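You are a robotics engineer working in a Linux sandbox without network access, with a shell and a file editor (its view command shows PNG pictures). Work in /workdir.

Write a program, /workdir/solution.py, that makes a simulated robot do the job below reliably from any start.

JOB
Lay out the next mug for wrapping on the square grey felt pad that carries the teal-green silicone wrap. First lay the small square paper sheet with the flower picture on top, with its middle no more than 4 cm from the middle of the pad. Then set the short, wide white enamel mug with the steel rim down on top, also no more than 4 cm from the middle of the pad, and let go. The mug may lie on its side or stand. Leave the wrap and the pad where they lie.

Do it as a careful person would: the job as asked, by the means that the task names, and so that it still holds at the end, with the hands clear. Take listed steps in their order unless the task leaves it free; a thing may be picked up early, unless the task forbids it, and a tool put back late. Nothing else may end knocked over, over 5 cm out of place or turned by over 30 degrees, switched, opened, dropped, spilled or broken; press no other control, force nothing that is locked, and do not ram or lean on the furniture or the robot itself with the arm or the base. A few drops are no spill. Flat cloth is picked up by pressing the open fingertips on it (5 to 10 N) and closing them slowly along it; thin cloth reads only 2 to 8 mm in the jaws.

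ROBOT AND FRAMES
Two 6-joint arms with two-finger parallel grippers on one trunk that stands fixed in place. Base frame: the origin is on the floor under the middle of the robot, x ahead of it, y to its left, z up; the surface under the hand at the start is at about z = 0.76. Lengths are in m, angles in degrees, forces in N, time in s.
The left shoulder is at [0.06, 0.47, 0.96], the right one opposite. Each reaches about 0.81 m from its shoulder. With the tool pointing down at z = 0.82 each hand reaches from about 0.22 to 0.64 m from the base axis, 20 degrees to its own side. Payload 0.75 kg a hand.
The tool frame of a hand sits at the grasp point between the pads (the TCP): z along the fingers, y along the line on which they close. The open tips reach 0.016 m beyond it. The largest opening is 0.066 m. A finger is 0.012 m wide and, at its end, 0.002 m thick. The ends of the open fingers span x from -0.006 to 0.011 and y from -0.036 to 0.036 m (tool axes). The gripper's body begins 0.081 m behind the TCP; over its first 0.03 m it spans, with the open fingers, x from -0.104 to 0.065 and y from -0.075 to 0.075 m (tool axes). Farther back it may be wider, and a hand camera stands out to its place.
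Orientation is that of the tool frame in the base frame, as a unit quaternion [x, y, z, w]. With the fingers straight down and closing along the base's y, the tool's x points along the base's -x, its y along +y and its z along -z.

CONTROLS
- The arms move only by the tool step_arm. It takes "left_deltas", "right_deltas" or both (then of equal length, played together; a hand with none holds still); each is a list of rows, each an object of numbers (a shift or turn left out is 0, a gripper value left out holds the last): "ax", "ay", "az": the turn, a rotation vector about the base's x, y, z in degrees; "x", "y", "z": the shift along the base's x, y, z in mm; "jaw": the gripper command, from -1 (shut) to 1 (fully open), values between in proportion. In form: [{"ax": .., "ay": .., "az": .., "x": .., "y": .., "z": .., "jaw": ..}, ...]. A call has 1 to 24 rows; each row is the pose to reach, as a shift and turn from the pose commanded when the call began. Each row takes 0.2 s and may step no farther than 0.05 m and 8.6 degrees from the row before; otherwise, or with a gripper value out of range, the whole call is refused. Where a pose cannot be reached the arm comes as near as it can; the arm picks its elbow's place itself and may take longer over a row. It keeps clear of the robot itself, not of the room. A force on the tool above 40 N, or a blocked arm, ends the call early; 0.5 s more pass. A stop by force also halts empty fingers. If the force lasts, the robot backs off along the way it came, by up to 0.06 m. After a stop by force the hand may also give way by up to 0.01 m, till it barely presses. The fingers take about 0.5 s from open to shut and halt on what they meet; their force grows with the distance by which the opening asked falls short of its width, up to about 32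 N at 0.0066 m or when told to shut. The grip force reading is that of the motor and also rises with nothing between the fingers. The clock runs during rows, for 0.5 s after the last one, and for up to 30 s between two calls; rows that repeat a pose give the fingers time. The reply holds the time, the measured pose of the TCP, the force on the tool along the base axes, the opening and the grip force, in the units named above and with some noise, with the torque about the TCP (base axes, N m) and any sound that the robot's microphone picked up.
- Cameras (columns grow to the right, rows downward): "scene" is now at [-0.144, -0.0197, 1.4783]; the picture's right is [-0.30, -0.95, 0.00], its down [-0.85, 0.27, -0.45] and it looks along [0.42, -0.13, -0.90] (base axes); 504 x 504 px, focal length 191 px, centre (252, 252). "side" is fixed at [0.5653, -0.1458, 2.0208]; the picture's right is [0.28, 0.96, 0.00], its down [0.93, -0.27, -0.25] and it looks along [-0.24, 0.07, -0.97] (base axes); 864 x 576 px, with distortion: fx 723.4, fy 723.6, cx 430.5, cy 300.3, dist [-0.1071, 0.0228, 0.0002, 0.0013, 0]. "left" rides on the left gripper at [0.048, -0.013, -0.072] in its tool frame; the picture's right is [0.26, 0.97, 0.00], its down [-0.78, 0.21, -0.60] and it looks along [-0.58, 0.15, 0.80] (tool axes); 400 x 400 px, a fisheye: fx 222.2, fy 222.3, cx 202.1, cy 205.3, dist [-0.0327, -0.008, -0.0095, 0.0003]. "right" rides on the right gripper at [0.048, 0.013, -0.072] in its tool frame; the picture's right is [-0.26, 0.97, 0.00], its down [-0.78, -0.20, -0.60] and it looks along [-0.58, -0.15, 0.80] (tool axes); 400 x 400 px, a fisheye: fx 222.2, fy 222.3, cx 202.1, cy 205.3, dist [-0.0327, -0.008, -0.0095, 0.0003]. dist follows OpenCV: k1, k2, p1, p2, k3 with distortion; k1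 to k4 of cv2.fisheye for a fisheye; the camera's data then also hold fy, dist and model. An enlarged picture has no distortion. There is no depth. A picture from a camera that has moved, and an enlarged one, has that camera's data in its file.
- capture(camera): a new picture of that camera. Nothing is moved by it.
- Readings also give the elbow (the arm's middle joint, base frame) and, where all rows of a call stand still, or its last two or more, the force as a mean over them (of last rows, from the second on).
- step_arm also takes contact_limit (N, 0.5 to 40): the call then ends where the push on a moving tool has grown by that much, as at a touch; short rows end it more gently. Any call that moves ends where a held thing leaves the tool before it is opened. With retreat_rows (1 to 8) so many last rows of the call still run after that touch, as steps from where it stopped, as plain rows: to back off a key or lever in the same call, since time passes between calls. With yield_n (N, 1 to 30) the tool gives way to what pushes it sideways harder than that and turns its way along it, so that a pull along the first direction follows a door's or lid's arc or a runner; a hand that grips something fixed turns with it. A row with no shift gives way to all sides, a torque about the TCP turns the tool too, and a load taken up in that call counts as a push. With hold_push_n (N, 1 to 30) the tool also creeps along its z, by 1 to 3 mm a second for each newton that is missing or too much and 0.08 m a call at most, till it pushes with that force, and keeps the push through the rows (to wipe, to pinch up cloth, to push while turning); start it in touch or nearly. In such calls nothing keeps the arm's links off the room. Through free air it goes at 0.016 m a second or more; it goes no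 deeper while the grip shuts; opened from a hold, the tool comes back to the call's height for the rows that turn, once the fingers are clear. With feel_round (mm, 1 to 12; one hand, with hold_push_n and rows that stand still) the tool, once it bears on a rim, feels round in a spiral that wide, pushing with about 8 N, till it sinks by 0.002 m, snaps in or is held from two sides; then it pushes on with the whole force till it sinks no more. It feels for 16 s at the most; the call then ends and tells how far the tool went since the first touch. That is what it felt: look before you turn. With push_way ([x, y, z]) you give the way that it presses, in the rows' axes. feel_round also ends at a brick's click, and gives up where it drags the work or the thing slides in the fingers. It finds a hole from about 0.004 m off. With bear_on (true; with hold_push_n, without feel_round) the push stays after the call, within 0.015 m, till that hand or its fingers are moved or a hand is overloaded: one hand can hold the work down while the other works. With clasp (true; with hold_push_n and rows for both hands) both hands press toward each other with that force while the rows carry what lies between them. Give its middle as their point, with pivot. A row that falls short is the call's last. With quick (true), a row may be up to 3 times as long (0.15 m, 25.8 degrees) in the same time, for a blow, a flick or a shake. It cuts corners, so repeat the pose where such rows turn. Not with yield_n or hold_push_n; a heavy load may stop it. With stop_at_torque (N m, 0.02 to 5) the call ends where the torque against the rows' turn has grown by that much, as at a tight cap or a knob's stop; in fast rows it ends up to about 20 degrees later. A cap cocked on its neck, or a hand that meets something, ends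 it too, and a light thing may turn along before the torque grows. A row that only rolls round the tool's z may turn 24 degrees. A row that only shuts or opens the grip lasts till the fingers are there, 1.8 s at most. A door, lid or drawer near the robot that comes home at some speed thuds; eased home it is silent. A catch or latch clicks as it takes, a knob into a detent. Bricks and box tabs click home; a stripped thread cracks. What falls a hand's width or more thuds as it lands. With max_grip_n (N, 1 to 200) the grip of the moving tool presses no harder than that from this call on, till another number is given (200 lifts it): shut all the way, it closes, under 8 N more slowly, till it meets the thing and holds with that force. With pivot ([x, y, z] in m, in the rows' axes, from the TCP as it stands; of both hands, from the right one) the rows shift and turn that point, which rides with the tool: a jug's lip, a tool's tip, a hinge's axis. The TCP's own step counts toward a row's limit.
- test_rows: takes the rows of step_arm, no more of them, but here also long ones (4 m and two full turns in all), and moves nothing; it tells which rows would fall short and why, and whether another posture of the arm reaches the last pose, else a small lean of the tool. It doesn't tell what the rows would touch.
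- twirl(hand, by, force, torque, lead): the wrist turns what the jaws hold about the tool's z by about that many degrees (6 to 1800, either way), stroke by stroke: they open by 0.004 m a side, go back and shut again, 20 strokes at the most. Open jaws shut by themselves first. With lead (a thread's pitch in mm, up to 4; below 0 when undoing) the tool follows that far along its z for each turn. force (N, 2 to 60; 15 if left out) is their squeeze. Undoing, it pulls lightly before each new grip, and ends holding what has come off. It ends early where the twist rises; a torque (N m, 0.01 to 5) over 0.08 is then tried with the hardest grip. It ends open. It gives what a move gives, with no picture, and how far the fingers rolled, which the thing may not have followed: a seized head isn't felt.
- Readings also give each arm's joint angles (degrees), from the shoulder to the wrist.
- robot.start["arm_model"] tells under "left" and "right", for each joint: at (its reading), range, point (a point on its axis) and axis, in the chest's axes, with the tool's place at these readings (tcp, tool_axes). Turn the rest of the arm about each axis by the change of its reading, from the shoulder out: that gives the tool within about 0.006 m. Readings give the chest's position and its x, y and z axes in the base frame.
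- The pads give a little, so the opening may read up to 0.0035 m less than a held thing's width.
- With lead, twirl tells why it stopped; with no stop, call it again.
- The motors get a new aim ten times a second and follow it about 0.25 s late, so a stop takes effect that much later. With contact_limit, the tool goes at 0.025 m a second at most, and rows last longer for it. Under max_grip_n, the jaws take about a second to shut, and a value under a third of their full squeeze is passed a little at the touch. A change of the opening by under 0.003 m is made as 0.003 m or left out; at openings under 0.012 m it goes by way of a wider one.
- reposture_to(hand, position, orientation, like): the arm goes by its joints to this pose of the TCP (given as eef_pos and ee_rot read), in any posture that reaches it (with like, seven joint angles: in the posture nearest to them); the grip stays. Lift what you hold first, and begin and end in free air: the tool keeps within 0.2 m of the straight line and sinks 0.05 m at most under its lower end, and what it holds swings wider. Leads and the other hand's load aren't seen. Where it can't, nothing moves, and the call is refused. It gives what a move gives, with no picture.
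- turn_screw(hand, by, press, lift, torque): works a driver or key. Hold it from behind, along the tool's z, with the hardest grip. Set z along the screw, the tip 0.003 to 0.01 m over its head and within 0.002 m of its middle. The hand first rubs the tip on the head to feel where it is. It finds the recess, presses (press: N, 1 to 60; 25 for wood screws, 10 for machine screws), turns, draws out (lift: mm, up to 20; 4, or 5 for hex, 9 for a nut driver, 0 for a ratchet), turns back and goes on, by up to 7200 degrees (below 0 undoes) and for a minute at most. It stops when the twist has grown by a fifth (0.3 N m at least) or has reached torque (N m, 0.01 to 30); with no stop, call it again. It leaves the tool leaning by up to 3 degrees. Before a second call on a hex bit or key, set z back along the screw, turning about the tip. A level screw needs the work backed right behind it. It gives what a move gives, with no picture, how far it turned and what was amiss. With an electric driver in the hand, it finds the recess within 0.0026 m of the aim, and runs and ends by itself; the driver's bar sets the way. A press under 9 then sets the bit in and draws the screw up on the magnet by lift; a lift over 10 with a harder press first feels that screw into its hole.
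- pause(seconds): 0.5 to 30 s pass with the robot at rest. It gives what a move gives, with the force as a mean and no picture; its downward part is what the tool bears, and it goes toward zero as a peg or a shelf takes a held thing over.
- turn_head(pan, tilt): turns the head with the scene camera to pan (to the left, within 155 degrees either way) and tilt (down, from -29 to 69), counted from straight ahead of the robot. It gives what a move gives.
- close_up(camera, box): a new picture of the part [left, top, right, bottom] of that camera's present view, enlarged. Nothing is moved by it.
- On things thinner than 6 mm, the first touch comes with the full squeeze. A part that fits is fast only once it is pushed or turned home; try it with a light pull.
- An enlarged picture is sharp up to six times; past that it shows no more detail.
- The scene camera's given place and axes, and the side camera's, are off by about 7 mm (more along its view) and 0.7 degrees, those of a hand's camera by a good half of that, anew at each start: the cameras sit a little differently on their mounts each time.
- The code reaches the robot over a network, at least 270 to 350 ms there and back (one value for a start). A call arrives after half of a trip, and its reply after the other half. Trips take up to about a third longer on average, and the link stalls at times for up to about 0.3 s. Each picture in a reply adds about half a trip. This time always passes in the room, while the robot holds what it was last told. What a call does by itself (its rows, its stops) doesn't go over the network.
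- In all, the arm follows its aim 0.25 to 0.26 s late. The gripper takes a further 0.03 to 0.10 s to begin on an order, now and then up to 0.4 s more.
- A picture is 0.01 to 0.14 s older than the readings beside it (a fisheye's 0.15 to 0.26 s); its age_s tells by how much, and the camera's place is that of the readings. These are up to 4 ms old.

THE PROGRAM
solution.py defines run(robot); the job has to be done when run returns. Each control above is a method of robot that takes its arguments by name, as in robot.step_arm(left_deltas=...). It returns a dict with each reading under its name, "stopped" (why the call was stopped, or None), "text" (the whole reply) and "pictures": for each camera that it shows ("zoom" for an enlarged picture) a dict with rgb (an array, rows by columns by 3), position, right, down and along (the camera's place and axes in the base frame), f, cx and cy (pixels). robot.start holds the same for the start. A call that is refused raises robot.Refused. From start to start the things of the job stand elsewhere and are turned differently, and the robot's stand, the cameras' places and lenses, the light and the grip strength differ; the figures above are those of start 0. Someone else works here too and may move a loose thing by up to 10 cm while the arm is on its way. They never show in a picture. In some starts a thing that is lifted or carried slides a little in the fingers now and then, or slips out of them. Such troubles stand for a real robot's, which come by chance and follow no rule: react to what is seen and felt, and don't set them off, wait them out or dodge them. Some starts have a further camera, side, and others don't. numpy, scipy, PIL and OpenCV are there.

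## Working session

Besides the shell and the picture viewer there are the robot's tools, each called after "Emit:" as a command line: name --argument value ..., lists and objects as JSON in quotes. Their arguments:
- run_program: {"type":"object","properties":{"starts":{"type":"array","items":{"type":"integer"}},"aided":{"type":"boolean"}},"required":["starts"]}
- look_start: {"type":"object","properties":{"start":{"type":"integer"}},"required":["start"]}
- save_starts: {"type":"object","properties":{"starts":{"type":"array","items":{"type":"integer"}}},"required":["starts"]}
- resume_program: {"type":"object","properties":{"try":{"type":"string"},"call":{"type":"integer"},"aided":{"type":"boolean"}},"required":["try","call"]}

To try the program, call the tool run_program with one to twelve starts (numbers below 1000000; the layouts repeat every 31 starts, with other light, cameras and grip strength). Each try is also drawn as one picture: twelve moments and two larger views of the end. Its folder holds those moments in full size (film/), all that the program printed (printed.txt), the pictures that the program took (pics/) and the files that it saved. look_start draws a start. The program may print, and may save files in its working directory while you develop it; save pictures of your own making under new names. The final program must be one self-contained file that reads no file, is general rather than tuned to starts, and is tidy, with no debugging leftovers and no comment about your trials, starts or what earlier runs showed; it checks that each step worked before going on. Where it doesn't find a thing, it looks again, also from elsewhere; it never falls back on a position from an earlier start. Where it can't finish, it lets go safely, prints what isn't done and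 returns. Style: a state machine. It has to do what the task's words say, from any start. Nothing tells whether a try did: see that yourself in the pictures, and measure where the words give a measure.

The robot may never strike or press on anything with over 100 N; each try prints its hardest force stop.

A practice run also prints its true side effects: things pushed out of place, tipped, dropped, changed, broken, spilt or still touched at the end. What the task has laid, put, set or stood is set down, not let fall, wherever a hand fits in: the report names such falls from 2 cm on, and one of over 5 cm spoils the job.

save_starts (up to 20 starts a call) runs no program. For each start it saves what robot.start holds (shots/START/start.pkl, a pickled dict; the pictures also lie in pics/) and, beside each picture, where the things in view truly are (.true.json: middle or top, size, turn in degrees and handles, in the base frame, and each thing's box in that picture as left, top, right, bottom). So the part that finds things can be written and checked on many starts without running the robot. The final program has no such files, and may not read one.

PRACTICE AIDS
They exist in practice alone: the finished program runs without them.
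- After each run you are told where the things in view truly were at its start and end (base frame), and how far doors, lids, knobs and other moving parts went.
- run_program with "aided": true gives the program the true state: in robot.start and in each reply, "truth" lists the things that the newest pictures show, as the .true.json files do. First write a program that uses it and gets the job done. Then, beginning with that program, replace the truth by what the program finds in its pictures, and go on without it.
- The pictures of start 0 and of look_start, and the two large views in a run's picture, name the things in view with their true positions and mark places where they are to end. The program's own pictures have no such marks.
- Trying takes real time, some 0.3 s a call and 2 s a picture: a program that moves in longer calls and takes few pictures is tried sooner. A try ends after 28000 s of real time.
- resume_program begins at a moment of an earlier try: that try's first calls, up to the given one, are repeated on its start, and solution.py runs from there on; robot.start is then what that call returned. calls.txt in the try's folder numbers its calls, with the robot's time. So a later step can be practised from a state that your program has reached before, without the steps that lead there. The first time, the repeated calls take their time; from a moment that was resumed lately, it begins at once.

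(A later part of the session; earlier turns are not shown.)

```bash
cd /workdir && cat src/b_robot.py
```

```text
class Setback(Exception):
    """A step did not work; the job goes on from a new survey."""


def pointing_down(yaw):
    return Rot.from_euler("z", yaw, degrees=True) * Rot.from_quat([0, 1, 0, 0])


def tipped(outward, degrees):
    """The turn that lowers the outward finger and swings the fingertips the other way."""
    return Rot.from_rotvec(np.cross(UP, outward) * degrees, degrees=True)


def jaw_for(opening):
    return float(np.clip(2 * opening / FULL_OPENING - 1, -1, 1))


class Link:
    """The robot and its newest readings."""

    def __init__(self, robot):
        self.robot = robot
        self.readings = dict(robot.start)

    def call(self, control, **arguments):
        try:
            reply = getattr(self.robot, control)(**arguments)
        except self.robot.Refused as refusal:
            raise Setback(f"{control} was refused: {refusal}") from refusal
        self.readings.update(reply)
        return reply

    def picture(self, camera):
        return self.call("capture", camera=camera)["pictures"][camera]


class Head:
    def __init__(self, link):
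        self.link = link
        self.angles = self.overview = None

    def turn(self, pan, tilt):
        if self.angles != (pan, tilt):
            self.link.call("turn_head", pan=pan, tilt=tilt)
            self.angles, self.overview = (pan, tilt), self.link.picture("scene")

    def view(self, mid, half):
        """An enlarged picture of the level disc round mid."""
        size = min(self.overview["rgb"].shape[:2])
        pixels = project(self.overview, mid + half * heading(np.arange(0, 360, 30.0)))
        width = int(np.clip(np.ptp(pixels, axis=0).max(), 16, size))
        left, top = (int(v) for v in np.clip((pixels.min(0) + pixels.max(0) - width) / 2, 0, size - width))
        box = [left, top, left + width, top + width]
        return self.link.call("close_up", camera="scene", box=box)["pictures"]["zoom"]


class Arm:
    """Moves the fingertips. Its readings are corrected by what its camera last saw of the work."""

    def __init__(self, link, side):
        self.link, self.side = link, side
        self.sign = 1 if side == "left" else -1
        chest = link.readings["chest position"], np.array(link.readings["chest axes"])
        self.shoulder = chest[0] + np.array(link.readings["arm_model"][side]["point"][1]) @ chest[1]
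        self.finger_sightings = []
        self.tilt_error = np.zeros(2)
        self.forget_correction()

    def forget_correction(self):
        self.shift_error, self.turn_error = np.zeros(3), Rot.identity()

    @property
    def read_pose(self):
        readings = self.link.readings
        return np.array(readings[self.side + "_eef_pos"]), Rot.from_quat(readings[self.side + "_ee_rot"])

    @property
    def rot(self):
        return self.turn_error * self.read_pose[1]

    @property
    def tip(self):
        return self.read_pose[0] + self.shift_error + self.rot.apply(FINGER_END)

    @property
    def opening(self):
        return self.link.readings[self.side + "_opening"]

    @property
    def mount_error(self):
        """How far the fingers are from where the camera's data put them."""
        return self.rot.apply(np.median(self.finger_sightings or [np.zeros(3)], axis=0))

    def azimuth(self, place):
        return bearing(place - self.shoulder)

    def picture(self):
        cam = self.link.picture(self.side)
        if self.opening > FULL_OPENING - 0.001:
            offset = fingers_offset(cam, *self.read_pose)
            if offset is not None:
                self.finger_sightings.append(offset)
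        return cam

    def correct(self, cam, pose):
        """Take over the shift and turn by which this picture's camera was found to be off."""
        tcp, rot = self.read_pose
        self.turn_error = Rot.from_rotvec(pose[3:])
        seen = cam["position"] + pose[:3] + self.turn_error.apply(tcp - cam["position"])
        self.shift_error = seen + self.mount_error - tcp

    def rows(self, rows, **options):
        reply = self.link.call("step_arm", **{self.side + "_deltas": rows}, **options)
        if reply["stopped"]:
            raise Setback(reply["stopped"])

    def shift(self, shift, turn=(0, 0, 0), step=0.035, opening=None, **options):
        count = max(1.0, np.linalg.norm(shift) / step, np.linalg.norm(turn) / 7)
        calls = int(np.ceil(count / 24))
        count = int(np.ceil(count / calls))
        each = np.concatenate([np.multiply(shift, 1000), turn]) / calls / count
        jaw = {} if opening is None else {"jaw": jaw_for(opening)}
        for _ in range(calls):
            self.rows([{**dict(zip(("x", "y", "z", "ax", "ay", "az"), (each * i).tolist())), **jaw}
                       for i in range(1, count + 1)], **options)

    def move(self, tip, rot=None, within=None, **options):
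        """Go straight to the pose; with within, make up for what the soft joints leave undone."""
        rot = self.rot if rot is None else rot
        for _ in range(1 if within is None else 3):
            shift = tip - self.tip + self.rot.apply(FINGER_END) - rot.apply(FINGER_END)
            self.shift(shift, (rot * self.rot.inv()).as_rotvec(degrees=True), **options)
            if within is not None and np.linalg.norm(tip - self.tip) < within:
                break

    def rise(self, height, **options):
        if self.tip[2] < height - 0.005:
            self.move(at_height(self.tip, height), **options)

    def press(self, force, rows, **options):
        self.rows([{"x": 0.0}] * rows, hold_push_n=force, **options)

    def ease_jaws(self, opening, rows, **options):
        self.rows([{"jaw": jaw_for(w)} for w in np.linspace(self.opening, opening, rows + 1)[1:]], **options)

    def park(self):
        self.forget_correction()
        place = np.array([PARK[0], PARK[1] * self.sign, PARK[2]])
        if np.linalg.norm(self.tip - place) > 0.04:
            self.rise(TRAVEL_Z)
            self.move(place, pointing_down(0), opening=FULL_OPENING)


class Job:
    """The state machine: each state is a method that returns the next one."""

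    def __init__(self, robot):
        self.link = Link(robot)
        self.head = Head(self.link)
        self.arms = [Arm(self.link, "left"), Arm(self.link, "right")]
        self.pad = self.sheet = self.print = self.rim = None
        self.pinches = [0, 0, 0, 0]
        self.spot = self.outward = self.depth = self.handle = self.mug_in_hand = None
        self.corner = self.mug_home = self.holding = None
        self.mug_taken = self.setting_aside = False
        self.surveys = 0
        self.undone = [SHEET_UNDONE, MUG_UNDONE]

    def run(self):
        state = self.survey
        while state is not None:
            try:
                state = state()
            except (Setback, ValueError, cv2.error) as setback:
                print(f"{state.__name__}: {setback}")
                state = self.survey if state == self.recover else self.recover
                if self.surveys >= MAX_SURVEYS:
                    break
        print("Not done: " + "; ".join(self.undone) if self.undone else "Done.")

    # ----- looking

    def nearest_arm(self, place):
        return min(self.arms, key=lambda arm: apart(arm.shoulder, place))

    def in_work_area(self, place):
        return place[0] < WORK_DEPTH and apart(self.nearest_arm(place).shoulder, place) < 0.7

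    def wide_views(self, sign):
        """Pictures of the table, this side first, from one viewpoint after another."""
        for pan, tilt in HEAD_ANGLES:
            self.head.turn(pan, tilt)
            for side in (sign, -sign):
                mid = np.array([0.42, 0.28 * side, TABLE_Z])
                yield self.head.view(mid, 0.36), mid
        self.head.turn(*HEAD_ANGLES[0])
        for arm in sorted(self.arms, key=lambda arm: -sign * arm.sign):
            mid = np.array([0.40, 0.22 * arm.sign, TABLE_Z])
            arm.move(at_height(mid, PARK[2]), pointing_down(0))
            cam = arm.picture()
            arm.park()
            yield cam, mid

    def look_at_pad(self, around):
        cam = self.head.view(around, 0.24)
        return find_pad(cam, around, 0.3, 0.002)

    def look_for_pad(self):
        pad = self.pad and self.look_at_pad(self.pad.mid)
        if pad:
            return pad
        for cam, mid in self.wide_views(1):
            rough = find_pad(cam, mid, 0.5, 0.004)
            pad = rough and self.look_at_pad(rough.mid)
            if pad:
                return pad
        raise Setback("the pad is not to be seen")

    def ground(self, place):
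        """Height of what lies under this place."""
        return WRAP_Z if beyond_pad(self.pad, place) < 0 else TABLE_Z

    def look_at_sheet(self, around):
        around = at_height(around, self.ground(around) + 0.001)
        cam = self.head.view(around, 0.1)
        if self.print is not None:
            return self.print.find(cam, around)
        sheet, self.print = learn_sheet(cam, around)
        return sheet

    def look_for_sheet(self):
        sheet = self.sheet and self.look_at_sheet(self.sheet.mid)
        if sheet:
            return sheet
        for cam, mid in self.wide_views(1):
            for spot in filter(self.in_work_area, flower_spots(cam, mid, 0.36)):
                sheet = self.look_at_sheet(spot)
                if sheet:
                    return sheet
        raise Setback("the sheet is not to be seen face up")

    def look_at_mug(self, around):
        around = at_height(around, self.ground(around) + MUG_HEIGHT)
        cam = self.head.view(around, 0.1)
        for spot in rim_spots(cam, around, 0.11)[:1]:
            rim, radius, share = fit_rim(cam, spot)
            if share > 0.7 and abs(radius - RIM_RADIUS) < 0.0025:
                return rim
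        return None

    def look_for_mug(self):
        rim = None if self.rim is None else self.look_at_mug(self.rim)
        if rim is not None:
            return rim
        for cam, mid in self.wide_views(-1):
            for spot in filter(self.in_work_area, rim_spots(cam, mid + MUG_HEIGHT * UP, 0.36)):
                rim = self.look_at_mug(spot)
                if rim is not None:
                    return rim
        raise Setback("the mug is not to be seen standing")

    def survey(self):
        """With the hands clear, see how things lie and choose what to do next."""
        self.surveys += 1
        for arm in self.arms:
            arm.park()
        self.head.turn(*HEAD_ANGLES[0])
        self.undone = [SHEET_UNDONE, MUG_UNDONE]
        self.pad = self.look_for_pad()
        if self.mug_taken:
            self.rim = self.look_for_mug()
        covered = self.mug_taken and apart(self.rim, self.pad.mid) < 0.13
        sheet = covered and sheet_under_mug(self.head.view(self.pad.mid, 0.22), self.pad,
                                            self.rim, self.handle, self.sheet.mid)
        self.sheet = sheet or self.look_for_sheet()
        sheet_off = apart(self.sheet.mid, self.pad.mid)
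        mug_off = max(apart(self.rim + along * heading(self.handle), self.pad.mid)
                      for along in (0, HANDLE_LENGTH / 2)) if covered else np.inf
        self.undone = [text for text, off in zip(self.undone, (sheet_off, mug_off)) if off > ALLOWED]
        if max(sheet_off, mug_off) < GOOD_ENOUGH or self.surveys >= MAX_SURVEYS:
            return None
        self.setting_aside = sheet_off >= GOOD_ENOUGH
        if self.setting_aside and not covered:
            return self.approach_sheet
        if not self.mug_taken:
            self.rim = self.mug_home = self.look_for_mug()
        return self.approach_mug

    def recover(self):
        """Put down whatever is still held and draw the hand up."""
        arm, holding, self.holding = self.arm, self.holding, None
        if holding and arm.opening > EMPTY_OPENING:
            with suppress(Setback):
                if holding == "mug":
                    self.lower_mug()
                else:
                    height = max(arm.tip[2] - self.ground(arm.tip) - LAY_HEIGHT, 0)
                    arm.shift(height * (0.25 * self.outward - UP), step=0.01)
            arm.ease_jaws(MUG_RELEASE if holding == "mug" else SHEET_RELEASE, 6)
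        arm.rise(TRAVEL_Z, step=0.02)
        return self.survey

    # ----- the sheet

    def sight_sheet(self, tolerance):
        """Correct the hand's pose by the print; a jump means that the sheet was moved."""
        before = self.arm.tip
        cam = self.arm.picture()
        pose = self.print.correction(cam, self.sheet)
        if pose is None:
            raise Setback("the hand's camera does not see the sheet where it lay")
        if any(self.pinches):
            pose = with_tilt(cam, pose, self.arm.tilt_error, self.spot)
        self.arm.tilt_error = pose[3:5]
        self.arm.correct(cam, pose)
        if apart(self.arm.tip, before) > tolerance:
            raise Setback("the sheet has moved")

    def hand_yaw(self, outward, place):
        """Of the two yaws that close the jaws along outward, the one easier for the wrist."""
        easy = self.arm.azimuth(place) + 30 * self.arm.sign
        return min((bearing(outward) + 90, bearing(outward) - 90), key=lambda yaw: abs(wrapped(yaw - easy)))

    def plan_pinch(self):
        """Choose a corner at which both fingers come down on the bare table, if there is one."""
        arm = self.nearest_arm(self.sheet.mid)
        ways = heading(self.sheet.yaw + 45 + 90 * np.arange(4))
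        corners = self.sheet.mid + SHEET_REACH * ways
        fingers = np.stack([corners - 0.025 * ways, corners + 0.012 * ways])
        free = np.flatnonzero(beyond_pad(self.pad, fingers).min(0) > 0.02).tolist()
        if not free:
            return False
        self.corner = min(free, key=lambda i: apart(arm.shoulder, corners[i]) + 0.05 * self.pinches[i])
        self.depth = min(PINCH_DEPTH + 0.004 * self.pinches[self.corner], 0.030)
        self.arm, self.outward = arm, ways[self.corner]
        self.spot = corners[self.corner] - self.outward * (self.depth - PINCH_GAP) / 2
        return True

    def plan_slide(self):
        """Choose the place on the sheet that lies farthest onto the wrap."""
        self.arm = self.nearest_arm((self.sheet.mid + self.pad.mid) / 2)
        self.outward = heading(self.arm.azimuth(self.sheet.mid) + 180)
        turn = turn2(self.sheet.yaw)
        reach = np.clip((self.pad.mid - self.sheet.mid)[:2] @ turn, -0.036, 0.036)
        self.spot = self.sheet.mid + at_height(turn @ reach, 0)

    def approach_sheet(self):
        pinching = self.plan_pinch()
        if not pinching:
            self.plan_slide()
        arm = self.arm
        arm.picture()
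        self.spot = at_height(self.spot, self.ground(self.spot) + 0.001)
        self.sheet = Sheet(at_height(self.sheet.mid, self.spot[2]), self.sheet.yaw)
        yaw = self.hand_yaw(self.outward, self.sheet.mid)
        beside = self.sheet.mid + 0.085 * self.outward + 0.04 * heading(yaw)
        arm.move(beside + 0.07 * UP, pointing_down(yaw), opening=FULL_OPENING)
        self.sight_sheet(0.06)
        still = self.look_at_sheet(self.sheet.mid)
        if still and apart(still.mid, self.sheet.mid) > 0.004:
            raise Setback("the sheet has moved")
        return self.pinch_sheet if pinching else self.slide_sheet

    def slide_sheet(self):
        """Draw a sheet that lies on the pad to its middle, with a touch too light to drag the wrap."""
        arm = self.arm
        rot = tipped(self.outward, SHEET_LEAN) * pointing_down(self.hand_yaw(self.outward, self.sheet.mid))
        arm.move(self.spot + 0.035 * UP, rot, opening=0)
        arm.move(self.spot + 0.008 * UP, rot, within=0.004, step=0.01)
        arm.press(SLIDE_FORCE, 12, push_way=[0, 0, -1])
        way = at_height(self.pad.mid - self.sheet.mid, 0)
        self.sheet = Sheet(self.pad.mid, self.sheet.yaw)
        for share in (0.15, 0.75):
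            arm.shift(share * way + SLIDE_RELIEF * UP, step=0.004)
        arm.shift(0.06 * UP, step=0.012)
        return self.survey

    def pinch_sheet(self):
        """One fingertip on the corner, the other just beyond it; closing gathers the corner up."""
        arm = self.arm
        rot = tipped(self.outward, 1.5) * pointing_down(self.hand_yaw(self.outward, self.sheet.mid))
        arm.move(self.spot + 0.025 * UP, rot)
        self.sight_sheet(0.015)
        arm.move(self.spot + 0.008 * UP, rot, opening=self.depth + PINCH_GAP)
        self.sight_sheet(0.01)
        arm.move(self.spot + 0.002 * UP, rot, step=0.003)
        arm.press(PINCH_FORCE, 8)
        self.sight_sheet(0.01)
        self.pinches[self.corner] += 1
        self.holding = "sheet"
        # A corner that curls over can end the call as if it had slipped; the lift tells.
        with suppress(Setback):
            arm.ease_jaws(0, 1, hold_push_n=PINCH_FORCE)
        return self.lift_sheet

    def lift_sheet(self):
        arm = self.arm
        upright = pointing_down(self.hand_yaw(self.outward, self.sheet.mid))
        arm.shift(0.05 * UP, step=0.01)
        arm.move(at_height(arm.tip, SHEET_CARRY_Z), tipped(self.outward, SHEET_LEAN) * upright, step=0.015)
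        lying = self.look_at_sheet(self.sheet.mid)
        if lying:
            self.sheet = lying
            raise Setback("the sheet has stayed down")
        return self.lay_sheet

    def lay_sheet(self):
        """The far corner lands first; the hand then draws back as it sinks, so that the sheet lies flat."""
        arm = self.arm
        self.pad = self.look_at_pad(self.pad.mid) or self.pad
        outward = heading(arm.azimuth(self.pad.mid) + 180)
        rot = Rot.from_euler("z", bearing(outward) - bearing(self.outward), degrees=True) * arm.rot
        spot = self.pad.mid + outward * (SHEET_REACH - self.depth + 0.008)
        self.outward = outward
        arm.move(at_height(spot - 0.03 * outward, SHEET_CARRY_Z), rot, within=0.006, step=0.02)
        self.sheet = Sheet(self.pad.mid, self.sheet.yaw)
        arm.move(spot + LAY_HEIGHT * UP, rot, within=0.004, step=0.01)
        arm.ease_jaws(SHEET_RELEASE, 5)
        self.holding = None
        arm.shift(0.02 * UP, step=0.01)
        arm.shift(0.045 * UP + 0.02 * outward, step=0.012)
        return self.survey

    # ----- the mug

    def sight_mug(self, tolerance):
        """Correct the hand's place by the rim; a jump means that the mug was moved."""
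        before = self.arm.tip
        cam = self.arm.picture()
        seen = rim_from_hand(cam, self.rim - self.arm.shift_error)
        if seen is None:
            raise Setback("the hand's camera does not see the mug where it stood")
        self.arm.correct(cam, np.concatenate([self.rim - seen, np.zeros(3)]))
        if np.linalg.norm(self.arm.tip - before) > tolerance:
            raise Setback("the mug has moved")
        return cam, seen

    def check_hold(self):
        """See that the mug is in the jaws, and how it hangs there."""
        arm = self.arm
        if arm.opening < EMPTY_OPENING:
            raise Setback("the mug is not in the jaws")
        cam = arm.picture()
        offset = arm.shift_error - arm.mount_error
        seen = rim_from_hand(cam, arm.tip + arm.rot.apply(self.mug_in_hand) - offset)
        if seen is not None:
            self.mug_in_hand = arm.rot.inv().apply(seen + offset - arm.tip)

    def move_mug(self, foot, rot, **options):
        """Bring the middle of the mug's foot to this place."""
        self.rim = foot + MUG_HEIGHT * UP
        self.arm.move(self.rim - rot.apply(self.mug_in_hand), rot, **options)

    def approach_mug(self):
        arm = self.arm = self.nearest_arm((self.rim + self.pad.mid) / 2)
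        arm.picture()
        scores = np.zeros(len(BEARINGS))
        for yaw, height in ((0, 0.06), (-50 * arm.sign, 0.08), (50 * arm.sign, 0.08)):
            arm.move(self.rim + 0.03 * heading(yaw) + height * UP, pointing_down(yaw), opening=FULL_OPENING)
            scores = np.maximum(scores, handle_scores(*self.sight_mug(0.04)))
            if scores.max() > 0.006:
                break
        self.handle = BEARINGS[scores.argmax()]
        return self.grip_mug

    def grip_mug(self):
        """One finger inside the wall, one outside, well away from the handle."""
        arm = self.arm
        free = [a for a in np.arange(0, 360, 5.0) if abs(wrapped(a - self.handle)) >= 60]
        self.outward = heading(min(free, key=lambda a: abs(wrapped(a - arm.azimuth(self.pad.mid) - 180))))
        rot = pointing_down(self.hand_yaw(self.outward, self.rim))
        spot = self.rim + self.outward * (RIM_RADIUS - 0.001)
        arm.move(spot + 0.04 * UP, rot)
        self.sight_mug(0.02)
        arm.move(spot + 0.012 * UP, rot, within=0.003)
        self.sight_mug(0.012)
        arm.move(spot - (GRIP_DEPTH - 0.004) * UP, rot, step=0.01, opening=0.05)
        self.sight_mug(0.012)
        arm.move(spot - GRIP_DEPTH * UP, rot, within=0.002)
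        self.mug_in_hand = arm.rot.inv().apply(self.rim - arm.tip)
        self.holding, self.mug_taken = "mug", True
        arm.ease_jaws(0, 6)
        return self.lift_mug

    def lift_mug(self):
        self.move_mug(at_height(self.rim, MUG_CARRY_Z), self.arm.rot, within=0.004, step=0.01)
        self.check_hold()
        return self.carry_mug

    def way_onto_pad(self, start):
        """A place at the pad's edge from which the way to its middle passes neither end of the wrap."""

        def cost(gate):
            cramped = max(NEAREST_CARRY_X - gate[0], 0)
            stretched = max(apart(gate, self.arm.shoulder) - EASY_REACH, 0)
            return apart(gate, start) + 10 * (cramped + stretched)

        ways = self.pad.yaw + np.r_[np.arange(40, 141, 5.0), np.arange(220, 321, 5.0)]
        return min(self.pad.mid + 0.17 * heading(ways), key=cost)

    def carry_mug(self):
        arm = self.arm
        self.pad = self.look_at_pad(self.pad.mid) or self.pad
        turn = wrapped(arm.azimuth(self.pad.mid) + 180 - bearing(self.outward))
        rot = Rot.from_euler("z", turn, degrees=True) * arm.rot
        self.handle += turn
        if self.setting_aside:
            route = [self.way_onto_pad(self.mug_home), self.mug_home]
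        else:
            route = [(self.pad.mid + self.sheet.mid) / 2 - HANDLE_LENGTH / 4 * heading(self.handle)]
            if apart(self.rim, self.pad.mid) > 0.12:
                route.insert(0, self.way_onto_pad(self.rim))
        for place in route:
            self.move_mug(at_height(place, MUG_CARRY_Z), rot, within=0.005, step=0.02)
            self.check_hold()
        return self.set_mug

    def lower_mug(self):
        """Go down till the mug stands and the hand sinks no more."""
        arm = self.arm
        rim = arm.tip + arm.rot.apply(self.mug_in_hand)
        self.move_mug(at_height(rim, self.ground(rim) + 0.005), arm.rot, step=0.005)
        for _ in range(3):
            height = arm.tip[2]
            arm.press(SET_FORCE, 6)
            if height - arm.tip[2] < 0.004:
                break

    def set_mug(self):
        self.lower_mug()
        self.arm.ease_jaws(MUG_RELEASE, 6)
        self.holding = None
        self.arm.rise(self.rim[2] + 0.04, step=0.012)
        return self.survey


def run(robot):
    Job(robot).run()
```

```bash
cd /workdir && cat src/a_vision.py; cat build.sh
```

```text
"""Lay the flower sheet, then the enamel mug, on the middle of the felt pad.

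The head camera finds the pad, the sheet and the mug; a hand's own camera guides it over the last
centimetres. The sheet is pinched up by one corner, the mug is taken by its rim. Every step is
checked in a new picture, and whatever went wrong is taken up again from a fresh survey.
"""
from collections import namedtuple
from contextlib import suppress

import cv2
import numpy as np
from scipy.ndimage import map_coordinates
from scipy.optimize import least_squares
from scipy.spatial.transform import Rotation as Rot

# The things of the job (m).
TABLE_Z = 0.76
PAD_SIDE, PAD_Z, WRAP_Z = 0.25, 0.772, 0.776
WRAP_LENGTH, WRAP_WIDTH = 0.205, 0.12
SHEET_SIDE = 0.10
SHEET_REACH = SHEET_SIDE / np.sqrt(2)
RIM_RADIUS, MUG_HEIGHT, HANDLE_LENGTH = 0.042, 0.077, 0.029

# The robot (m).
BEARINGS = np.arange(0, 360, 2.0)
UP = np.array([0.0, 0.0, 1.0])
FINGER_CORNER = np.array([0.009, 0.033, 0.015])
FINGER_END = np.array([0.0045, 0.0, 0.015])
FULL_OPENING, EMPTY_OPENING = 0.066, 0.0003
PARK = (0.32, 0.52, 1.0)
TRAVEL_Z = 0.94
HEAD_ANGLES = ((0, 55), (30, 48), (-30, 48))
WORK_DEPTH, EASY_REACH, NEAREST_CARRY_X = 0.66, 0.57, 0.29

# How the job is done (m, N, degrees).
PINCH_DEPTH, PINCH_GAP = 0.022, 0.008
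PINCH_FORCE, SLIDE_FORCE, SET_FORCE = 5, 1, 3
SHEET_CARRY_Z, SHEET_LEAN, LAY_HEIGHT, SLIDE_RELIEF = 0.91, 20, 0.013, 0.002
GRIP_DEPTH, MUG_CARRY_Z = 0.026, 0.801
SHEET_RELEASE, MUG_RELEASE = 0.024, 0.035
ALLOWED, GOOD_ENOUGH = 0.04, 0.032
MAX_SURVEYS = 9

SHEET_UNDONE = "the sheet is not seen within 4 cm of the pad's middle"
MUG_UNDONE = "the mug is not seen standing within 4 cm of the pad's middle"

Pad = namedtuple("Pad", "mid yaw")
Sheet = namedtuple("Sheet", "mid yaw")


# ---------------------------------------------------------------------------------- geometry

def turn2(degrees):
    c, s = np.cos(np.radians(degrees)), np.sin(np.radians(degrees))
    return np.array([[c, -s], [s, c]])


def heading(degrees):
    """The level unit vector(s) at this angle."""
    a = np.radians(degrees)
    return np.stack([np.cos(a), np.sin(a), np.zeros_like(a)], -1)


def bearing(vector):
    return float(np.degrees(np.arctan2(vector[1], vector[0])))


def wrapped(degrees):
    return (degrees + 180) % 360 - 180


def apart(a, b):
    """Distance seen from above."""
    return float(np.hypot(a[0] - b[0], a[1] - b[1]))


def at_height(xy, z):
    xy = np.asarray(xy, float)[..., :2]
    return np.concatenate([xy, np.full(xy.shape[:-1] + (1,), z)], -1)


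def square_grid(half, res):
    n = int(round(half / res))
    a = np.arange(-n, n + 1) * res
    return np.stack(np.meshgrid(a, a, indexing="ij"), -1)


# ---------------------------------------------------------------------------------- pictures

def project(cam, points):
    """Pixel (column, row) of base-frame points in a plain or a fisheye picture."""
    d = np.asarray(points, float) - cam["position"]
    x, y, z = d @ cam["right"], d @ cam["down"], d @ cam["along"]
    if cam.get("model") == "fisheye":
        r = np.hypot(x, y)
        angle = np.arctan2(r, z)
        bent = angle * (1 + sum(k * angle ** (2 * i + 2) for i, k in enumerate(cam["dist"])))
        scale = bent / np.maximum(r, 1e-9)
    else:
        scale = 1 / np.maximum(z, 1e-3)
    return np.stack([cam["cx"] + cam["f"] * x * scale,
                     cam["cy"] + cam.get("fy", cam["f"]) * y * scale], -1)


def sample(image, pixels):
    pixels = pixels.astype(np.float32)
    return cv2.remap(image.astype(np.float32), pixels[..., 0], pixels[..., 1], cv2.INTER_LINEAR)


def blur(image, sigma):
    return cv2.GaussianBlur(image.astype(np.float32), (0, 0), sigma)


def grown(mask, size):
    return cv2.dilate(mask.astype(np.uint8), np.ones((size, size), np.uint8)) > 0


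def correlate(image, kernel):
    return cv2.filter2D(image.astype(np.float32), -1, kernel.astype(np.float32),
                        borderType=cv2.BORDER_CONSTANT)


def peak(score):
    return np.unravel_index(np.argmax(score), score.shape)


def white_of(image):
    """The colour of the white table or paper in this picture."""
    value = image.mean(-1)
    low, high = np.percentile(value, [75, 95])
    return np.maximum(np.median(image[(value >= low) & (value <= high)], 0), 1.0)


def top_view(cam, mid, half, res):
    """The level plane through mid as seen from above, white at 1, and each pixel's place."""
    places = at_height(square_grid(half, res) + mid[:2], mid[2])
    image = sample(cam["rgb"], project(cam, places))
    return image / white_of(image), places


def is_teal(image):
    r, g, b = np.moveaxis(image, -1, 0)
    return (r < 0.5 * g) & (g > 0.85 * b) & (g > 0.18)


def lightness(image):
    """1 on the white table or paper, 0 on the pad, the wrap and the robot."""
    return np.clip((image.min(-1) - 0.55) / 0.15, 0, 1)


def tint(image):
    """Red against green and yellow against blue, whatever the brightness."""
    r, g, b = np.moveaxis(image, -1, 0)
    total = r + g + b + 0.15
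    return np.stack([(r - g) / total, ((r + g) / 2 - b) / total], -1).astype(np.float32)


def could_be_paper(image):
    return ~grown((image.mean(-1) < 0.33) | is_teal(image), 5)


def outline_kernel(grid, side, yaw, band):
    """Responds with 1 to a light square on a dark ground."""
    depth = side / 2 - np.abs(grid @ turn2(yaw)).max(-1)
    inner, outer = (depth > 0) & (depth < band), (depth <= 0) & (depth > -band)
    return inner / inner.sum() - outer / outer.sum()


# ----------------------------------------------------------------------------------- the pad

def find_pad(cam, around, half, res):
    """The dark square with the teal wrap across its middle; either may be partly hidden."""
    image, places = top_view(cam, at_height(around, (TABLE_Z + PAD_Z) / 2), half, res)
    light = lightness(image)
    teal = is_teal(top_view(cam, at_height(around, WRAP_Z), half, res)[0])
    grid = square_grid(0.75 * PAD_SIDE + 0.01, res)

    def best_at(yaw):
        local = np.abs(grid @ turn2(yaw))
        wrap = (local < [WRAP_LENGTH / 2, WRAP_WIDTH / 2]).all(-1)
        felt = (local < [WRAP_LENGTH / 2, PAD_SIDE / 2 - 0.015]).all(-1) & ~wrap
        cover = correlate(teal, (1.0 * wrap - felt) / wrap.sum())
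        edge = -correlate(light, outline_kernel(grid, PAD_SIDE + 0.004, yaw, 0.012))
        spot = peak(cover + edge)
        return cover[spot] + edge[spot], yaw, cover[spot], edge[spot], spot

    rough = max(map(best_at, np.arange(0, 180, 6)))[1]
    _, yaw, cover, edge, spot = max(map(best_at, rough + np.arange(-4.5, 5, 1.5)))
    if cover < 0.15 or edge < 0.25:
        return None
    return Pad(at_height(places[spot], WRAP_Z), yaw)


def beyond_pad(pad, places):
    """How far outside the pad's edge these places are; below 0 on the pad."""
    return np.abs((places - pad.mid)[..., :2] @ turn2(pad.yaw)).max(-1) - PAD_SIDE / 2


# --------------------------------------------------------------------------------- the sheet

def flower_spots(cam, around, half):
    """Places where petals and leaves lie together on white, the likeliest first."""
    res = 0.0015
    image, places = top_view(cam, at_height(around, TABLE_Z + 0.005), half, res)
    red, yellow = np.moveaxis(tint(blur(image, 0.8)), -1, 0)
    paper = could_be_paper(image)
    petal = paper & ((red > 0.04) | (yellow < -0.06))
    leaf = paper & (red < -0.035)
    disc = np.linalg.norm(square_grid(0.05, res), axis=-1) < 0.05
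    petals, leaves, white = (correlate(m, disc / disc.sum())
                             for m in (petal, leaf, (image.min(-1) > 0.65) & ~petal & ~leaf))
    score = np.minimum(petals, leaves) * (white > 0.4)
    spots = []
    while len(spots) < 3 and score.max() > 0.008:
        distance = np.linalg.norm(places - places[peak(score)], axis=-1)
        spots.append(places[(petal | leaf) & (distance < 0.055)].mean(0))
        score[distance < 0.11] = 0
    return spots


def rough_square(cam, around):
    """Middle and turn of the faint square outline round the print."""
    res = 0.0005
    image, _ = top_view(cam, around, 0.1, res)
    value = image.mean(-1)
    inked = np.linalg.norm(blur(tint(image), 1.5), axis=-1) > 0.025
    slope = np.stack(np.gradient(blur(np.log(value + 0.03), 1.2)), -1)
    slope[grown(inked | (value < 0.55), 9)] = 0
    n, k, search = len(value) // 2, int(SHEET_SIDE / 2 / res), int(0.025 / res)
    grid = square_grid(n, 1)

    def edge_pairs(across):
        lines = np.abs(cv2.blur(np.clip(across, -0.02, 0.02), (21, 1)))
        lines = np.sqrt(np.abs(cv2.dilate(cv2.blur(lines, (2 * k - 20, 1)), np.ones((5, 1)))))
        return np.roll(lines, k, 0) + np.roll(lines, -k, 0)

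    def best_at(yaw):
        turned = sample(slope @ turn2(yaw), (grid @ turn2(yaw).T + n)[..., ::-1])
        score = edge_pairs(turned[..., 0]) + edge_pairs(turned[..., 1].T).T
        score = score[n - search:n + search + 1, n - search:n + search + 1]
        return score.max(), yaw, peak(score)

    _, yaw, spot = max(map(best_at, np.arange(-45, 45, 1.5)))
    return around[:2] + turn2(yaw) @ (np.array(spot) - search) * res, yaw


def sheet_corners(cam, around):
    """The four corners, from a line fitted to each edge."""
    mid, yaw = rough_square(cam, around)
    grey = cam["rgb"].mean(-1)
    along, across = np.linspace(-0.045, 0.045, 91), np.linspace(-0.004, 0.004, 81)
    strip = np.stack(np.meshgrid(SHEET_SIDE / 2 + across, along, indexing="ij"), -1)
    offset, slant = np.meshgrid(np.arange(-30, 31), np.arange(-15, 16), indexing="ij")
    rows = np.clip(np.round(40 + offset[..., None] + slant[..., None] * along / 0.045), 0, 80)
    edges = []
    for quarter in range(4):
        turn = turn2(yaw + 90 * quarter)
        values = sample(grey, project(cam, at_height(strip @ turn.T + mid, around[2])))
        values = cv2.GaussianBlur(np.log(values + 5), (0, 0), sigmaX=2, sigmaY=4)
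        fall = np.clip(-np.gradient(values, axis=0), -0.003, 0.003)
        line = peak(fall[rows.astype(int), np.arange(len(along))].mean(-1))
        edges.append([mid + turn @ [SHEET_SIDE / 2 + (offset[line] + end * slant[line]) * 1e-4, end * 0.045]
                      for end in (-1, 1)])
    corners = []
    for (a, b), (c, d) in zip(edges, edges[1:] + edges[:1]):
        corners.append(a + np.linalg.solve(np.stack([b - a, c - d], 1), c - a)[0] * (b - a))
    return np.array(corners)


class Print:
    """The sheet's picture, learnt from a close view, by which it is found again in any camera."""

    HALF, RES = 0.048, 0.001

    def __init__(self, cam, corners, z):
        own = np.array([[1, 1], [-1, 1], [-1, -1], [1, -1]]) * SHEET_SIDE / 2
        warp = cv2.getPerspectiveTransform(np.float32(own * 1000), np.float32(corners * 1000))
        self.grid = square_grid(self.HALF, self.RES)
        places = at_height(cv2.perspectiveTransform(self.grid * 1000, warp) / 1000, z)
        image = sample(blur(cam["rgb"], 0.8), project(cam, places))
        self.tint = tint(image / white_of(image))

    def search(self, cam, around, half, yaws, scales=(1.0,)):
        """The best match within the plane through around: likeness, turn, scale and place."""
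        image, places = top_view(cam, around, half, self.RES)
        seen = blur(tint(image) * could_be_paper(image)[..., None], 1.5)
        grid = square_grid(0.044, self.RES)
        best = (-1.0, 0.0, 1.0, around)
        for scale in scales:
            for yaw in yaws:
                pixels = (grid @ turn2(yaw) / scale + self.HALF) / self.RES
                pattern = blur(sample(self.tint, pixels[..., ::-1]), 1.5)
                score = cv2.matchTemplate(seen, pattern, cv2.TM_CCOEFF_NORMED)
                if score.max() > best[0]:
                    best = (score.max(), yaw, scale, places[tuple(np.add(peak(score), len(grid) // 2))])
        return best

    def find(self, cam, around):
        """The sheet, where it lies flat and face up near this place."""
        _, yaw, _, mid = self.search(cam, around, 0.09, np.arange(0, 360, 8))
        likeness, yaw, _, mid = self.search(cam, mid, 0.07, yaw + np.arange(-6, 6.1, 1.0))
        return Sheet(mid, wrapped(yaw)) if likeness > 0.6 else None

    def correction(self, cam, sheet):
        """Shift and turn that bring a hand camera to its true place against the sheet, or None."""
        _, yaw, scale, seen_at = self.search(cam, sheet.mid, 0.12, sheet.yaw + np.arange(-15, 16, 3),
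                                             (0.88, 1.0, 1.13))
        back = Rot.from_euler("z", sheet.yaw - yaw, degrees=True)
        position = sheet.mid + back.apply(cam["position"] - seen_at) / scale
        pose = np.concatenate([position - cam["position"], back.as_rotvec()])
        places = at_height(self.grid @ turn2(sheet.yaw).T + sheet.mid[:2], sheet.mid[2])
        for sigma in (3, 1.5, 0.8):
            patch = sample(cam["rgb"], project(displaced(cam, pose), places))
            white = white_of(patch)
            clear = ~grown(~could_be_paper(patch / white), 3)
            if clear.mean() < 0.3:
                return None
            seen = tint(cam["rgb"] / white)
            wanted = blur(self.tint * clear[..., None], sigma)[clear]

            def misfit(trial):
                column, row = np.moveaxis(project(displaced(cam, trial), places), -1, 0)
                got = np.stack([map_coordinates(seen[..., k], [row, column], order=1) for k in (0, 1)], -1)
                got = np.c_[blur(got * clear[..., None], sigma)[clear], np.ones(clear.sum())]
                return (got @ np.linalg.lstsq(got, wanted, rcond=None)[0] - wanted).ravel()

            fit = least_squares(misfit, pose, x_scale=[0.001] * 3 + [0.01] * 3, max_nfev=15)
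            pose = fit.x
        explained = 1 - np.sum(fit.fun ** 2) / np.sum((wanted - wanted.mean(0)) ** 2)
        return pose if explained > 0.7 else None


def displaced(cam, pose):
    """The camera after a shift (pose[:3]) and a turn about its own place (pose[3:])."""
    turn = Rot.from_rotvec(pose[3:])
    axes = {name: turn.apply(cam[name]) for name in ("right", "down", "along")}
    return {**cam, **axes, "position": cam["position"] + pose[:3]}


def with_tilt(cam, pose, tilt, pivot):
    """The camera's correction if its tilt is known and the rest is the sheet's slope about pivot."""
    back = Rot.from_rotvec([*(tilt - pose[3:5]), 0])
    position = pivot + back.apply(cam["position"] + pose[:3] - pivot)
    return np.r_[position - cam["position"], tilt, pose[5]]


def learn_sheet(cam, around):
    """The sheet and its print, if a square of the right size lies round this spot."""
    corners = sheet_corners(cam, around)
    sides = corners - np.roll(corners, -1, 0)
    if np.abs(np.linalg.norm(sides, axis=1) - SHEET_SIDE).max() > 0.005:
        return None, None
    yaw = bearing(sum(turn2(-90 * i) @ side for i, side in enumerate(sides)))
    return Sheet(at_height(corners.mean(0), around[2]), yaw), Print(cam, corners, around[2])


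def sheet_under_mug(cam, pad, rim, handle, last_seen):
    """The sheet on the pad, from the white that shows round the mug; a corner may be folded."""
    res = 0.002
    image, places = top_view(cam, pad.mid, 0.2, res)
    shown = beyond_pad(pad, places) < -0.008
    parts = ((rim, RIM_RADIUS), (rim + (RIM_RADIUS + HANDLE_LENGTH / 2) * heading(handle), HANDLE_LENGTH / 2))
    for top, radius in parts:
        for level in top - np.linspace(0, MUG_HEIGHT, 12)[:, None] * UP:
            scale = (cam["position"][2] - pad.mid[2]) / (cam["position"][2] - level[2])
            shadow = cam["position"] + (level - cam["position"]) * scale
            shown &= np.linalg.norm(places - shadow, axis=-1) > radius * scale + 0.002
    grid = square_grid(SHEET_REACH + res, res)
    area = (SHEET_SIDE / res) ** 2
    bare = (is_teal(image) | (image.max(-1) < 0.55)) & shown
    doubt = correlate(bare, np.linalg.norm(grid, axis=-1) < 0.47 * SHEET_SIDE) / area
    doubt += 0.5 * np.linalg.norm(places - last_seen, axis=-1)

    def best_at(yaw):
        square = np.abs(grid @ turn2(yaw)).max(-1) < SHEET_SIDE / 2
        score = correlate(lightness(image) * shown, square) / area - doubt
        return score.max(), yaw, peak(score)

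    share, yaw, spot = max(map(best_at, np.arange(0, 90, 3.0)))
    return Sheet(places[spot], yaw) if share > 0.01 else None


# ----------------------------------------------------------------------------------- the mug

def thin_dark_lines(image, width):
    """How much darker each pixel is than both its sides; 0 on and beside the black robot."""
    value = blur(image.mean(-1), 0.6)
    around = cv2.morphologyEx(value, cv2.MORPH_CLOSE,
                              cv2.getStructuringElement(cv2.MORPH_ELLIPSE, (width, width)))
    return np.clip(1 - value / np.maximum(around, 0.05), 0, 0.3) * ~grown(around < 0.3, 3)


def rim_spots(cam, around, half):
    """Middles of thin dark rings of the rim's size at the height of around, the best first."""
    res = 0.001
    image, places = top_view(cam, around, half, res)
    lines = thin_dark_lines(image, 7)
    off_ring = np.abs(np.linalg.norm(square_grid(RIM_RADIUS + 0.012, res), axis=-1) - RIM_RADIUS)
    ring, beside = off_ring < 0.002, (off_ring > 0.004) & (off_ring < 0.010)
    score = correlate(lines, ring / ring.sum() - beside / beside.sum())
    spots = []
    while len(spots) < 5 and score.max() > 0.015:
        spots.append(places[peak(score)])
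        score[np.linalg.norm(places - spots[-1], axis=-1) < 0.05] = 0
    return spots


def fit_rim(cam, around):
    """The ring near around: middle, radius and the share of it that is seen.

    A mug that stands tilted shows an oval; its true radius is then the one across the line of sight.
    """
    res = 0.0005
    image, _ = top_view(cam, around, 0.07, res)
    lines = blur(thin_dark_lines(image, 13), 1.5)
    angles = np.arange(0, 360, 4.0)
    rays = heading(angles)[:, :2]
    across = bearing(around - cam["position"]) + 90
    oval = np.c_[np.ones(len(angles)), heading(2 * (angles - across))[:, :2] - [1, 0]]
    mid, shape = np.zeros(2), np.array([RIM_RADIUS, 0, 0])
    for band in (0.009, 0.005, 0.003, 0.002):
        radii = oval @ shape + np.arange(-band, band, res / 2)[:, None]
        profile = sample(lines, ((mid + radii[..., None] * rays) / res + len(lines) // 2)[..., ::-1])
        seen = profile.max(0) > 0.08
        if seen.sum() < 15:
            return around, RIM_RADIUS, 0.0
        points = (mid + radii[profile.argmax(0), np.arange(len(rays)), None] * rays)[seen]

        def misfit(p):
            return np.r_[np.linalg.norm(points - p[:2], axis=1) - oval[seen] @ p[2:], 0.5 * p[3:]]

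        fit = least_squares(misfit, [*mid, *shape], loss="cauchy", f_scale=0.0007, x_scale=0.001)
        mid, shape = fit.x[:2], fit.x[2:]
    return around + at_height(mid, 0), shape[0], np.sum(np.abs(fit.fun[:-2]) < 0.0012) / len(rays)


def rim_from_hand(cam, expected):
    """The rim's middle from a hand camera; the ring's apparent size gives its height."""
    best_share, best = 0.35, None
    for rise in (0, -0.012, 0.012):
        for spot in rim_spots(cam, expected + rise * UP, 0.11)[:1]:
            mid, radius, share = fit_rim(cam, spot)
            if share > best_share:
                best_share, best = share, cam["position"] + (mid - cam["position"]) * RIM_RADIUS / radius
    return best


def handle_scores(cam, rim):
    """For each of BEARINGS, how plainly a bar of the enamel's cool white sticks out from the rim."""
    res = 0.0005
    image, _ = top_view(cam, rim - 0.012 * UP, 0.075, res)
    light = ~grown(image.min(-1) < 0.6, 5)
    cool = np.clip(-blur(tint(image), 1.5)[..., 0], -0.01, 0.02) * light
    radii = RIM_RADIUS + np.arange(0.007, 0.0181, 0.001)[:, None, None]

    def strip(offsets):
        spots = [radii * heading(BEARINGS) + offset * heading(BEARINGS + 90) for offset in offsets]
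        return sample(cool, np.concatenate(spots)[..., 1::-1] / res + len(cool) // 2).mean(0)

    beside = np.linspace(0.008, 0.012, 5)
    return strip(np.linspace(-0.004, 0.004, 9)) - np.maximum(strip(beside), strip(-beside))


# --------------------------------------------------------------------------------- the hands

def fingers_offset(cam, tcp, rot):
    """Where the open fingers are seen against where the camera's data put them (tool axes)."""
    value = blur(cam["rgb"].max(-1), 0.6)
    corners = FINGER_CORNER * [[1, -1, 1], [1, 1, 1]]
    found = []
    for corner in corners:
        expected = project(cam, tcp + rot.apply(corner))
        pixels = expected + square_grid(24, 0.25)
        patch = sample(value, pixels)
        dark, light = np.percentile(patch, [3, 60])
        finger = pixels[patch <= dark + 0.35 * (light - dark)]
        tipward = project(cam, tcp + rot.apply(corner + [0.001, -0.0007 * np.sign(corner[1]), 0])) - expected
        found.append(finger[np.argmax(finger @ tipward)])
    fit = least_squares(lambda d: (project(cam, tcp + rot.apply(corners + d)) - found).ravel(),
                        np.zeros(3), x_scale=0.001)
    return fit.x if np.abs(fit.fun).max() < 2 and np.linalg.norm(fit.x) < 0.02 else None
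#!/bin/bash
cd /workdir
cat src/a_vision.py src/b_robot.py > core.py
if [ "$1" = final ]; then cp core.py solution.py; else cat core.py dev_tail.py > solution.py; fi
python -m pyflakes core.py 2>/dev/null; python -c "import ast;ast.parse(open('solution.py').read())"
```

View /workdir/runs/029_start3018/film.png

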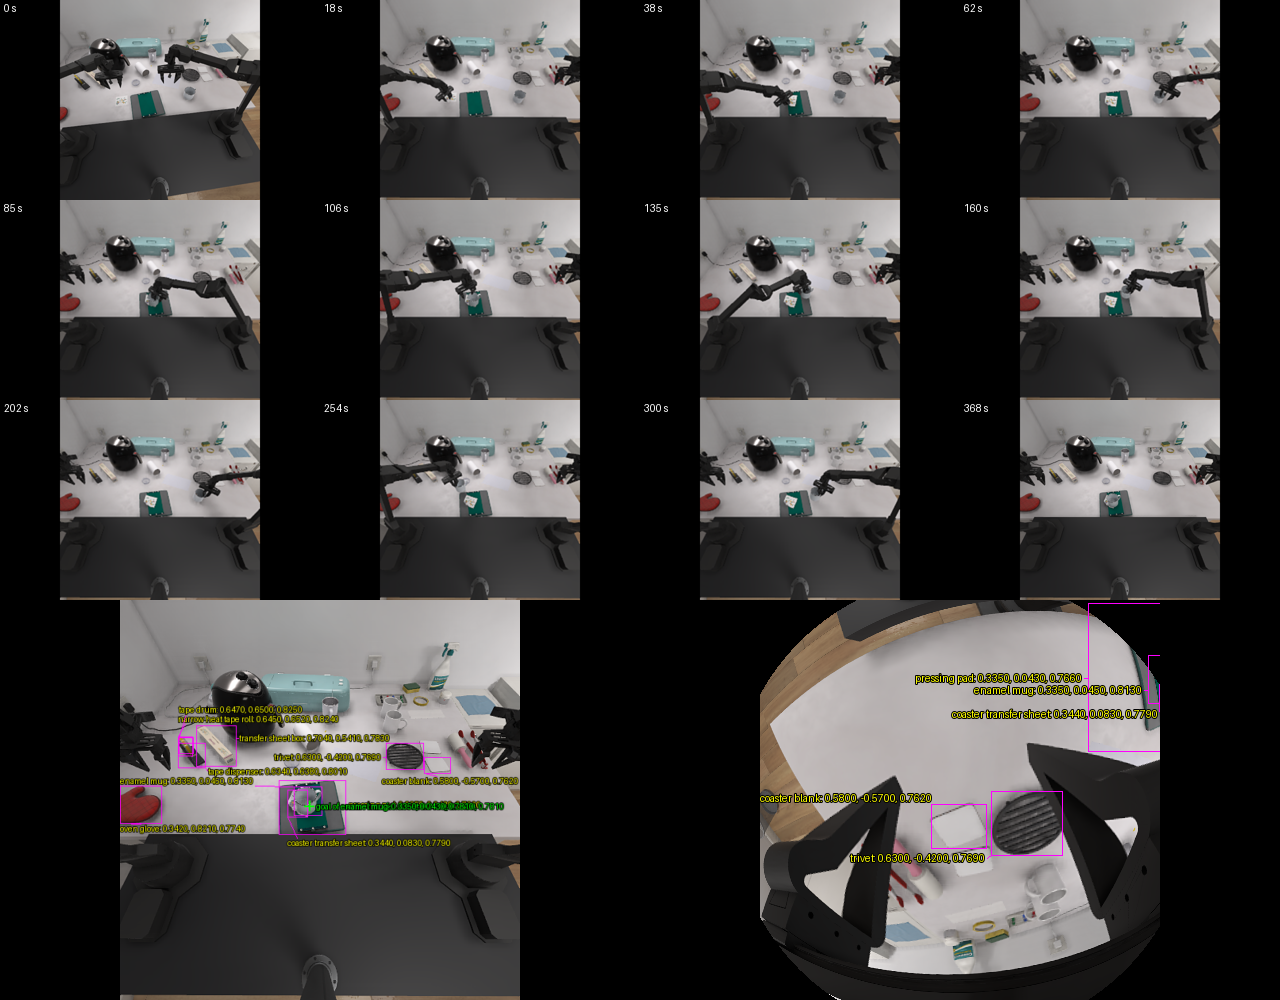

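```bash
cd /workdir && cat runs/029_start3018/printed.txt; cut -c1-150 runs/029_start3018/calls.txt | head -150; ls runs/029_start3018/pics/*.png | xargs -n1 basename | tr '\n' ' '
```

```text
Not done: the sheet is not seen within 4 cm of the pad's middle
1 2.5 s step_arm
2 5.7 s step_arm
3 7.0 s turn_head
4 7.3 s capture
5 7.8 s close_up
6 8.4 s close_up
7 9.3 s close_up
8 9.8 s close_up
9 10.5 s capture
10 13.0 s step_arm
11 13.3 s capture
12 14.3 s close_up
13 15.7 s step_arm
14 16.0 s capture
15 18.2 s step_arm
16 18.5 s capture
17 20.7 s step_arm
18 23.1 s step_arm
19 23.4 s capture
20 25.8 s step_arm
21 27.6 s step_arm
22 30.0 s step_arm
23 30.3 s close_up
24 30.9 s close_up
25 34.5 s step_arm
26 37.9 s step_arm
27 38.9 s step_arm
28 40.9 s step_arm
29 42.0 s step_arm
30 43.8 s step_arm
31 45.2 s step_arm
32 48.4 s step_arm
33 48.7 s close_up
34 49.6 s close_up
35 50.1 s close_up
36 50.7 s close_up
37 51.2 s capture
38 53.6 s step_arm
39 53.9 s capture
40 55.9 s step_arm
41 56.2 s capture
42 57.4 s step_arm
43 58.4 s step_arm
44 58.7 s capture
45 60.5 s step_arm
46 60.8 s capture
47 62.1 s step_arm
48 64.3 s step_arm
49 66.1 s step_arm
50 67.3 s step_arm
51 67.7 s capture
52 68.2 s close_up
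53 71.6 s step_arm
54 72.6 s step_arm
55 72.8 s capture
56 75.8 s step_arm
57 76.8 s step_arm
58 77.1 s capture
59 79.1 s step_arm
60 81.1 s step_arm
61 83.1 s step_arm
62 85.3 s step_arm
63 87.5 s step_arm
64 88.7 s step_arm
65 92.7 s step_arm
66 93.0 s close_up
67 93.9 s close_up
68 94.4 s close_up
69 94.9 s capture
70 98.7 s step_arm
71 99.0 s capture
72 101.6 s step_arm
73 101.9 s capture
74 105.5 s step_arm
75 105.8 s capture
76 107.1 s step_arm
77 107.4 s capture
78 109.2 s step_arm
79 109.5 s capture
80 110.8 s step_arm
81 113.0 s step_arm
82 114.4 s step_arm
83 115.7 s step_arm
84 116.0 s capture
85 116.6 s close_up
86 119.7 s step_arm
87 120.8 s step_arm
88 121.8 s step_arm
89 122.1 s capture
90 125.7 s step_arm
91 126.7 s step_arm
92 127.7 s step_arm
93 128.7 s step_arm
94 129.0 s capture
95 130.6 s step_arm
96 132.6 s step_arm
97 135.0 s step_arm
98 136.6 s step_arm
99 137.6 s step_arm
100 141.7 s step_arm
101 142.0 s close_up
102 142.9 s close_up
103 143.3 s close_up
104 143.9 s capture
105 147.9 s step_arm
106 148.2 s capture
107 150.2 s step_arm
108 150.5 s capture
109 151.8 s step_arm
110 152.1 s capture
111 153.9 s step_arm
112 154.2 s capture
113 155.4 s step_arm
114 156.4 s step_arm
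115 157.4 s step_arm
116 159.6 s step_arm
117 161.0 s step_arm
118 162.4 s step_arm
119 162.7 s capture
120 163.3 s close_up
121 165.8 s step_arm
122 166.7 s step_arm
123 167.7 s step_arm
124 168.0 s capture
125 171.1 s step_arm
126 172.1 s step_arm
127 172.3 s capture
128 175.0 s step_arm
129 177.0 s step_arm
130 179.0 s step_arm
131 181.3 s step_arm
132 183.3 s step_arm
133 184.8 s step_arm
134 186.6 s step_arm
135 186.8 s close_up
136 187.8 s close_up
137 188.2 s close_up
138 188.8 s capture
139 191.2 s step_arm
140 191.5 s capture
141 193.6 s step_arm
142 193.9 s capture
143 195.2 s step_arm
144 196.2 s step_arm
145 196.5 s capture
146 198.3 s step_arm
147 198.6 s capture
148 199.9 s step_arm
149 202.1 s step_arm
150 203.9 s step_arm
000_left.png 000_right.png 000_scene.png 000_side.png 005_scene.png 006_zoom.png 007_zoom.png 008_zoom.png 009_zoom.png 010_left.png 013_left.png 014_zoom.png 016_left.png 019_left.png 022_left.png 028_zoom.png 029_zoom.png 040_zoom.png 041_zoom.png 043_zoom.png 044_zoom.png 045_right.png 047_right.png 050_right.png 053_right.png 055_right.png 062_right.png 063_zoom.png 067_right.png 070_right.png 081_zoom.png 082_zoom.png 083_zoom.png 084_left.png 087_left.png 089_left.png 092_left.png 094_left.png 096_left.png 102_left.png 103_zoom.png 108_left.png 114_left.png 122_zoom.png 123_zoom.png 125_zoom.png 126_right.png 128_right.png 130_right.png 133_right.png 135_right.png 143_right.png 144_zoom.png 148_right.png 152_right.png 161_zoom.png 162_zoom.png 163_zoom.png 164_right.png 167_right.png 169_right.png 172_right.png 174_right.png 180_right.png 181_zoom.png 184_right.png 187_right.png 196_zoom.png 197_zoom.png 198_zoom.png 199_left.png 201_left.png 204_left.png 206_left.png 208_left.png 214_left.png 215_zoom.png 220_left.png 225_left.png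 233_zoom.png 234_zoom.png 235_zoom.png 236_right.png 238_right.png 241_right.png 243_right.png 245_right.png 252_right.png 253_zoom.png 258_right.png 261_right.png 270_zoom.png 271_zoom.png 272_zoom.png 273_right.png 275_right.png 277_right.png 280_right.png 282_right.png 288_right.png 289_zoom.png 292_right.png 295_right.png 304_zoom.png 305_zoom.png 306_zoom.png 
```

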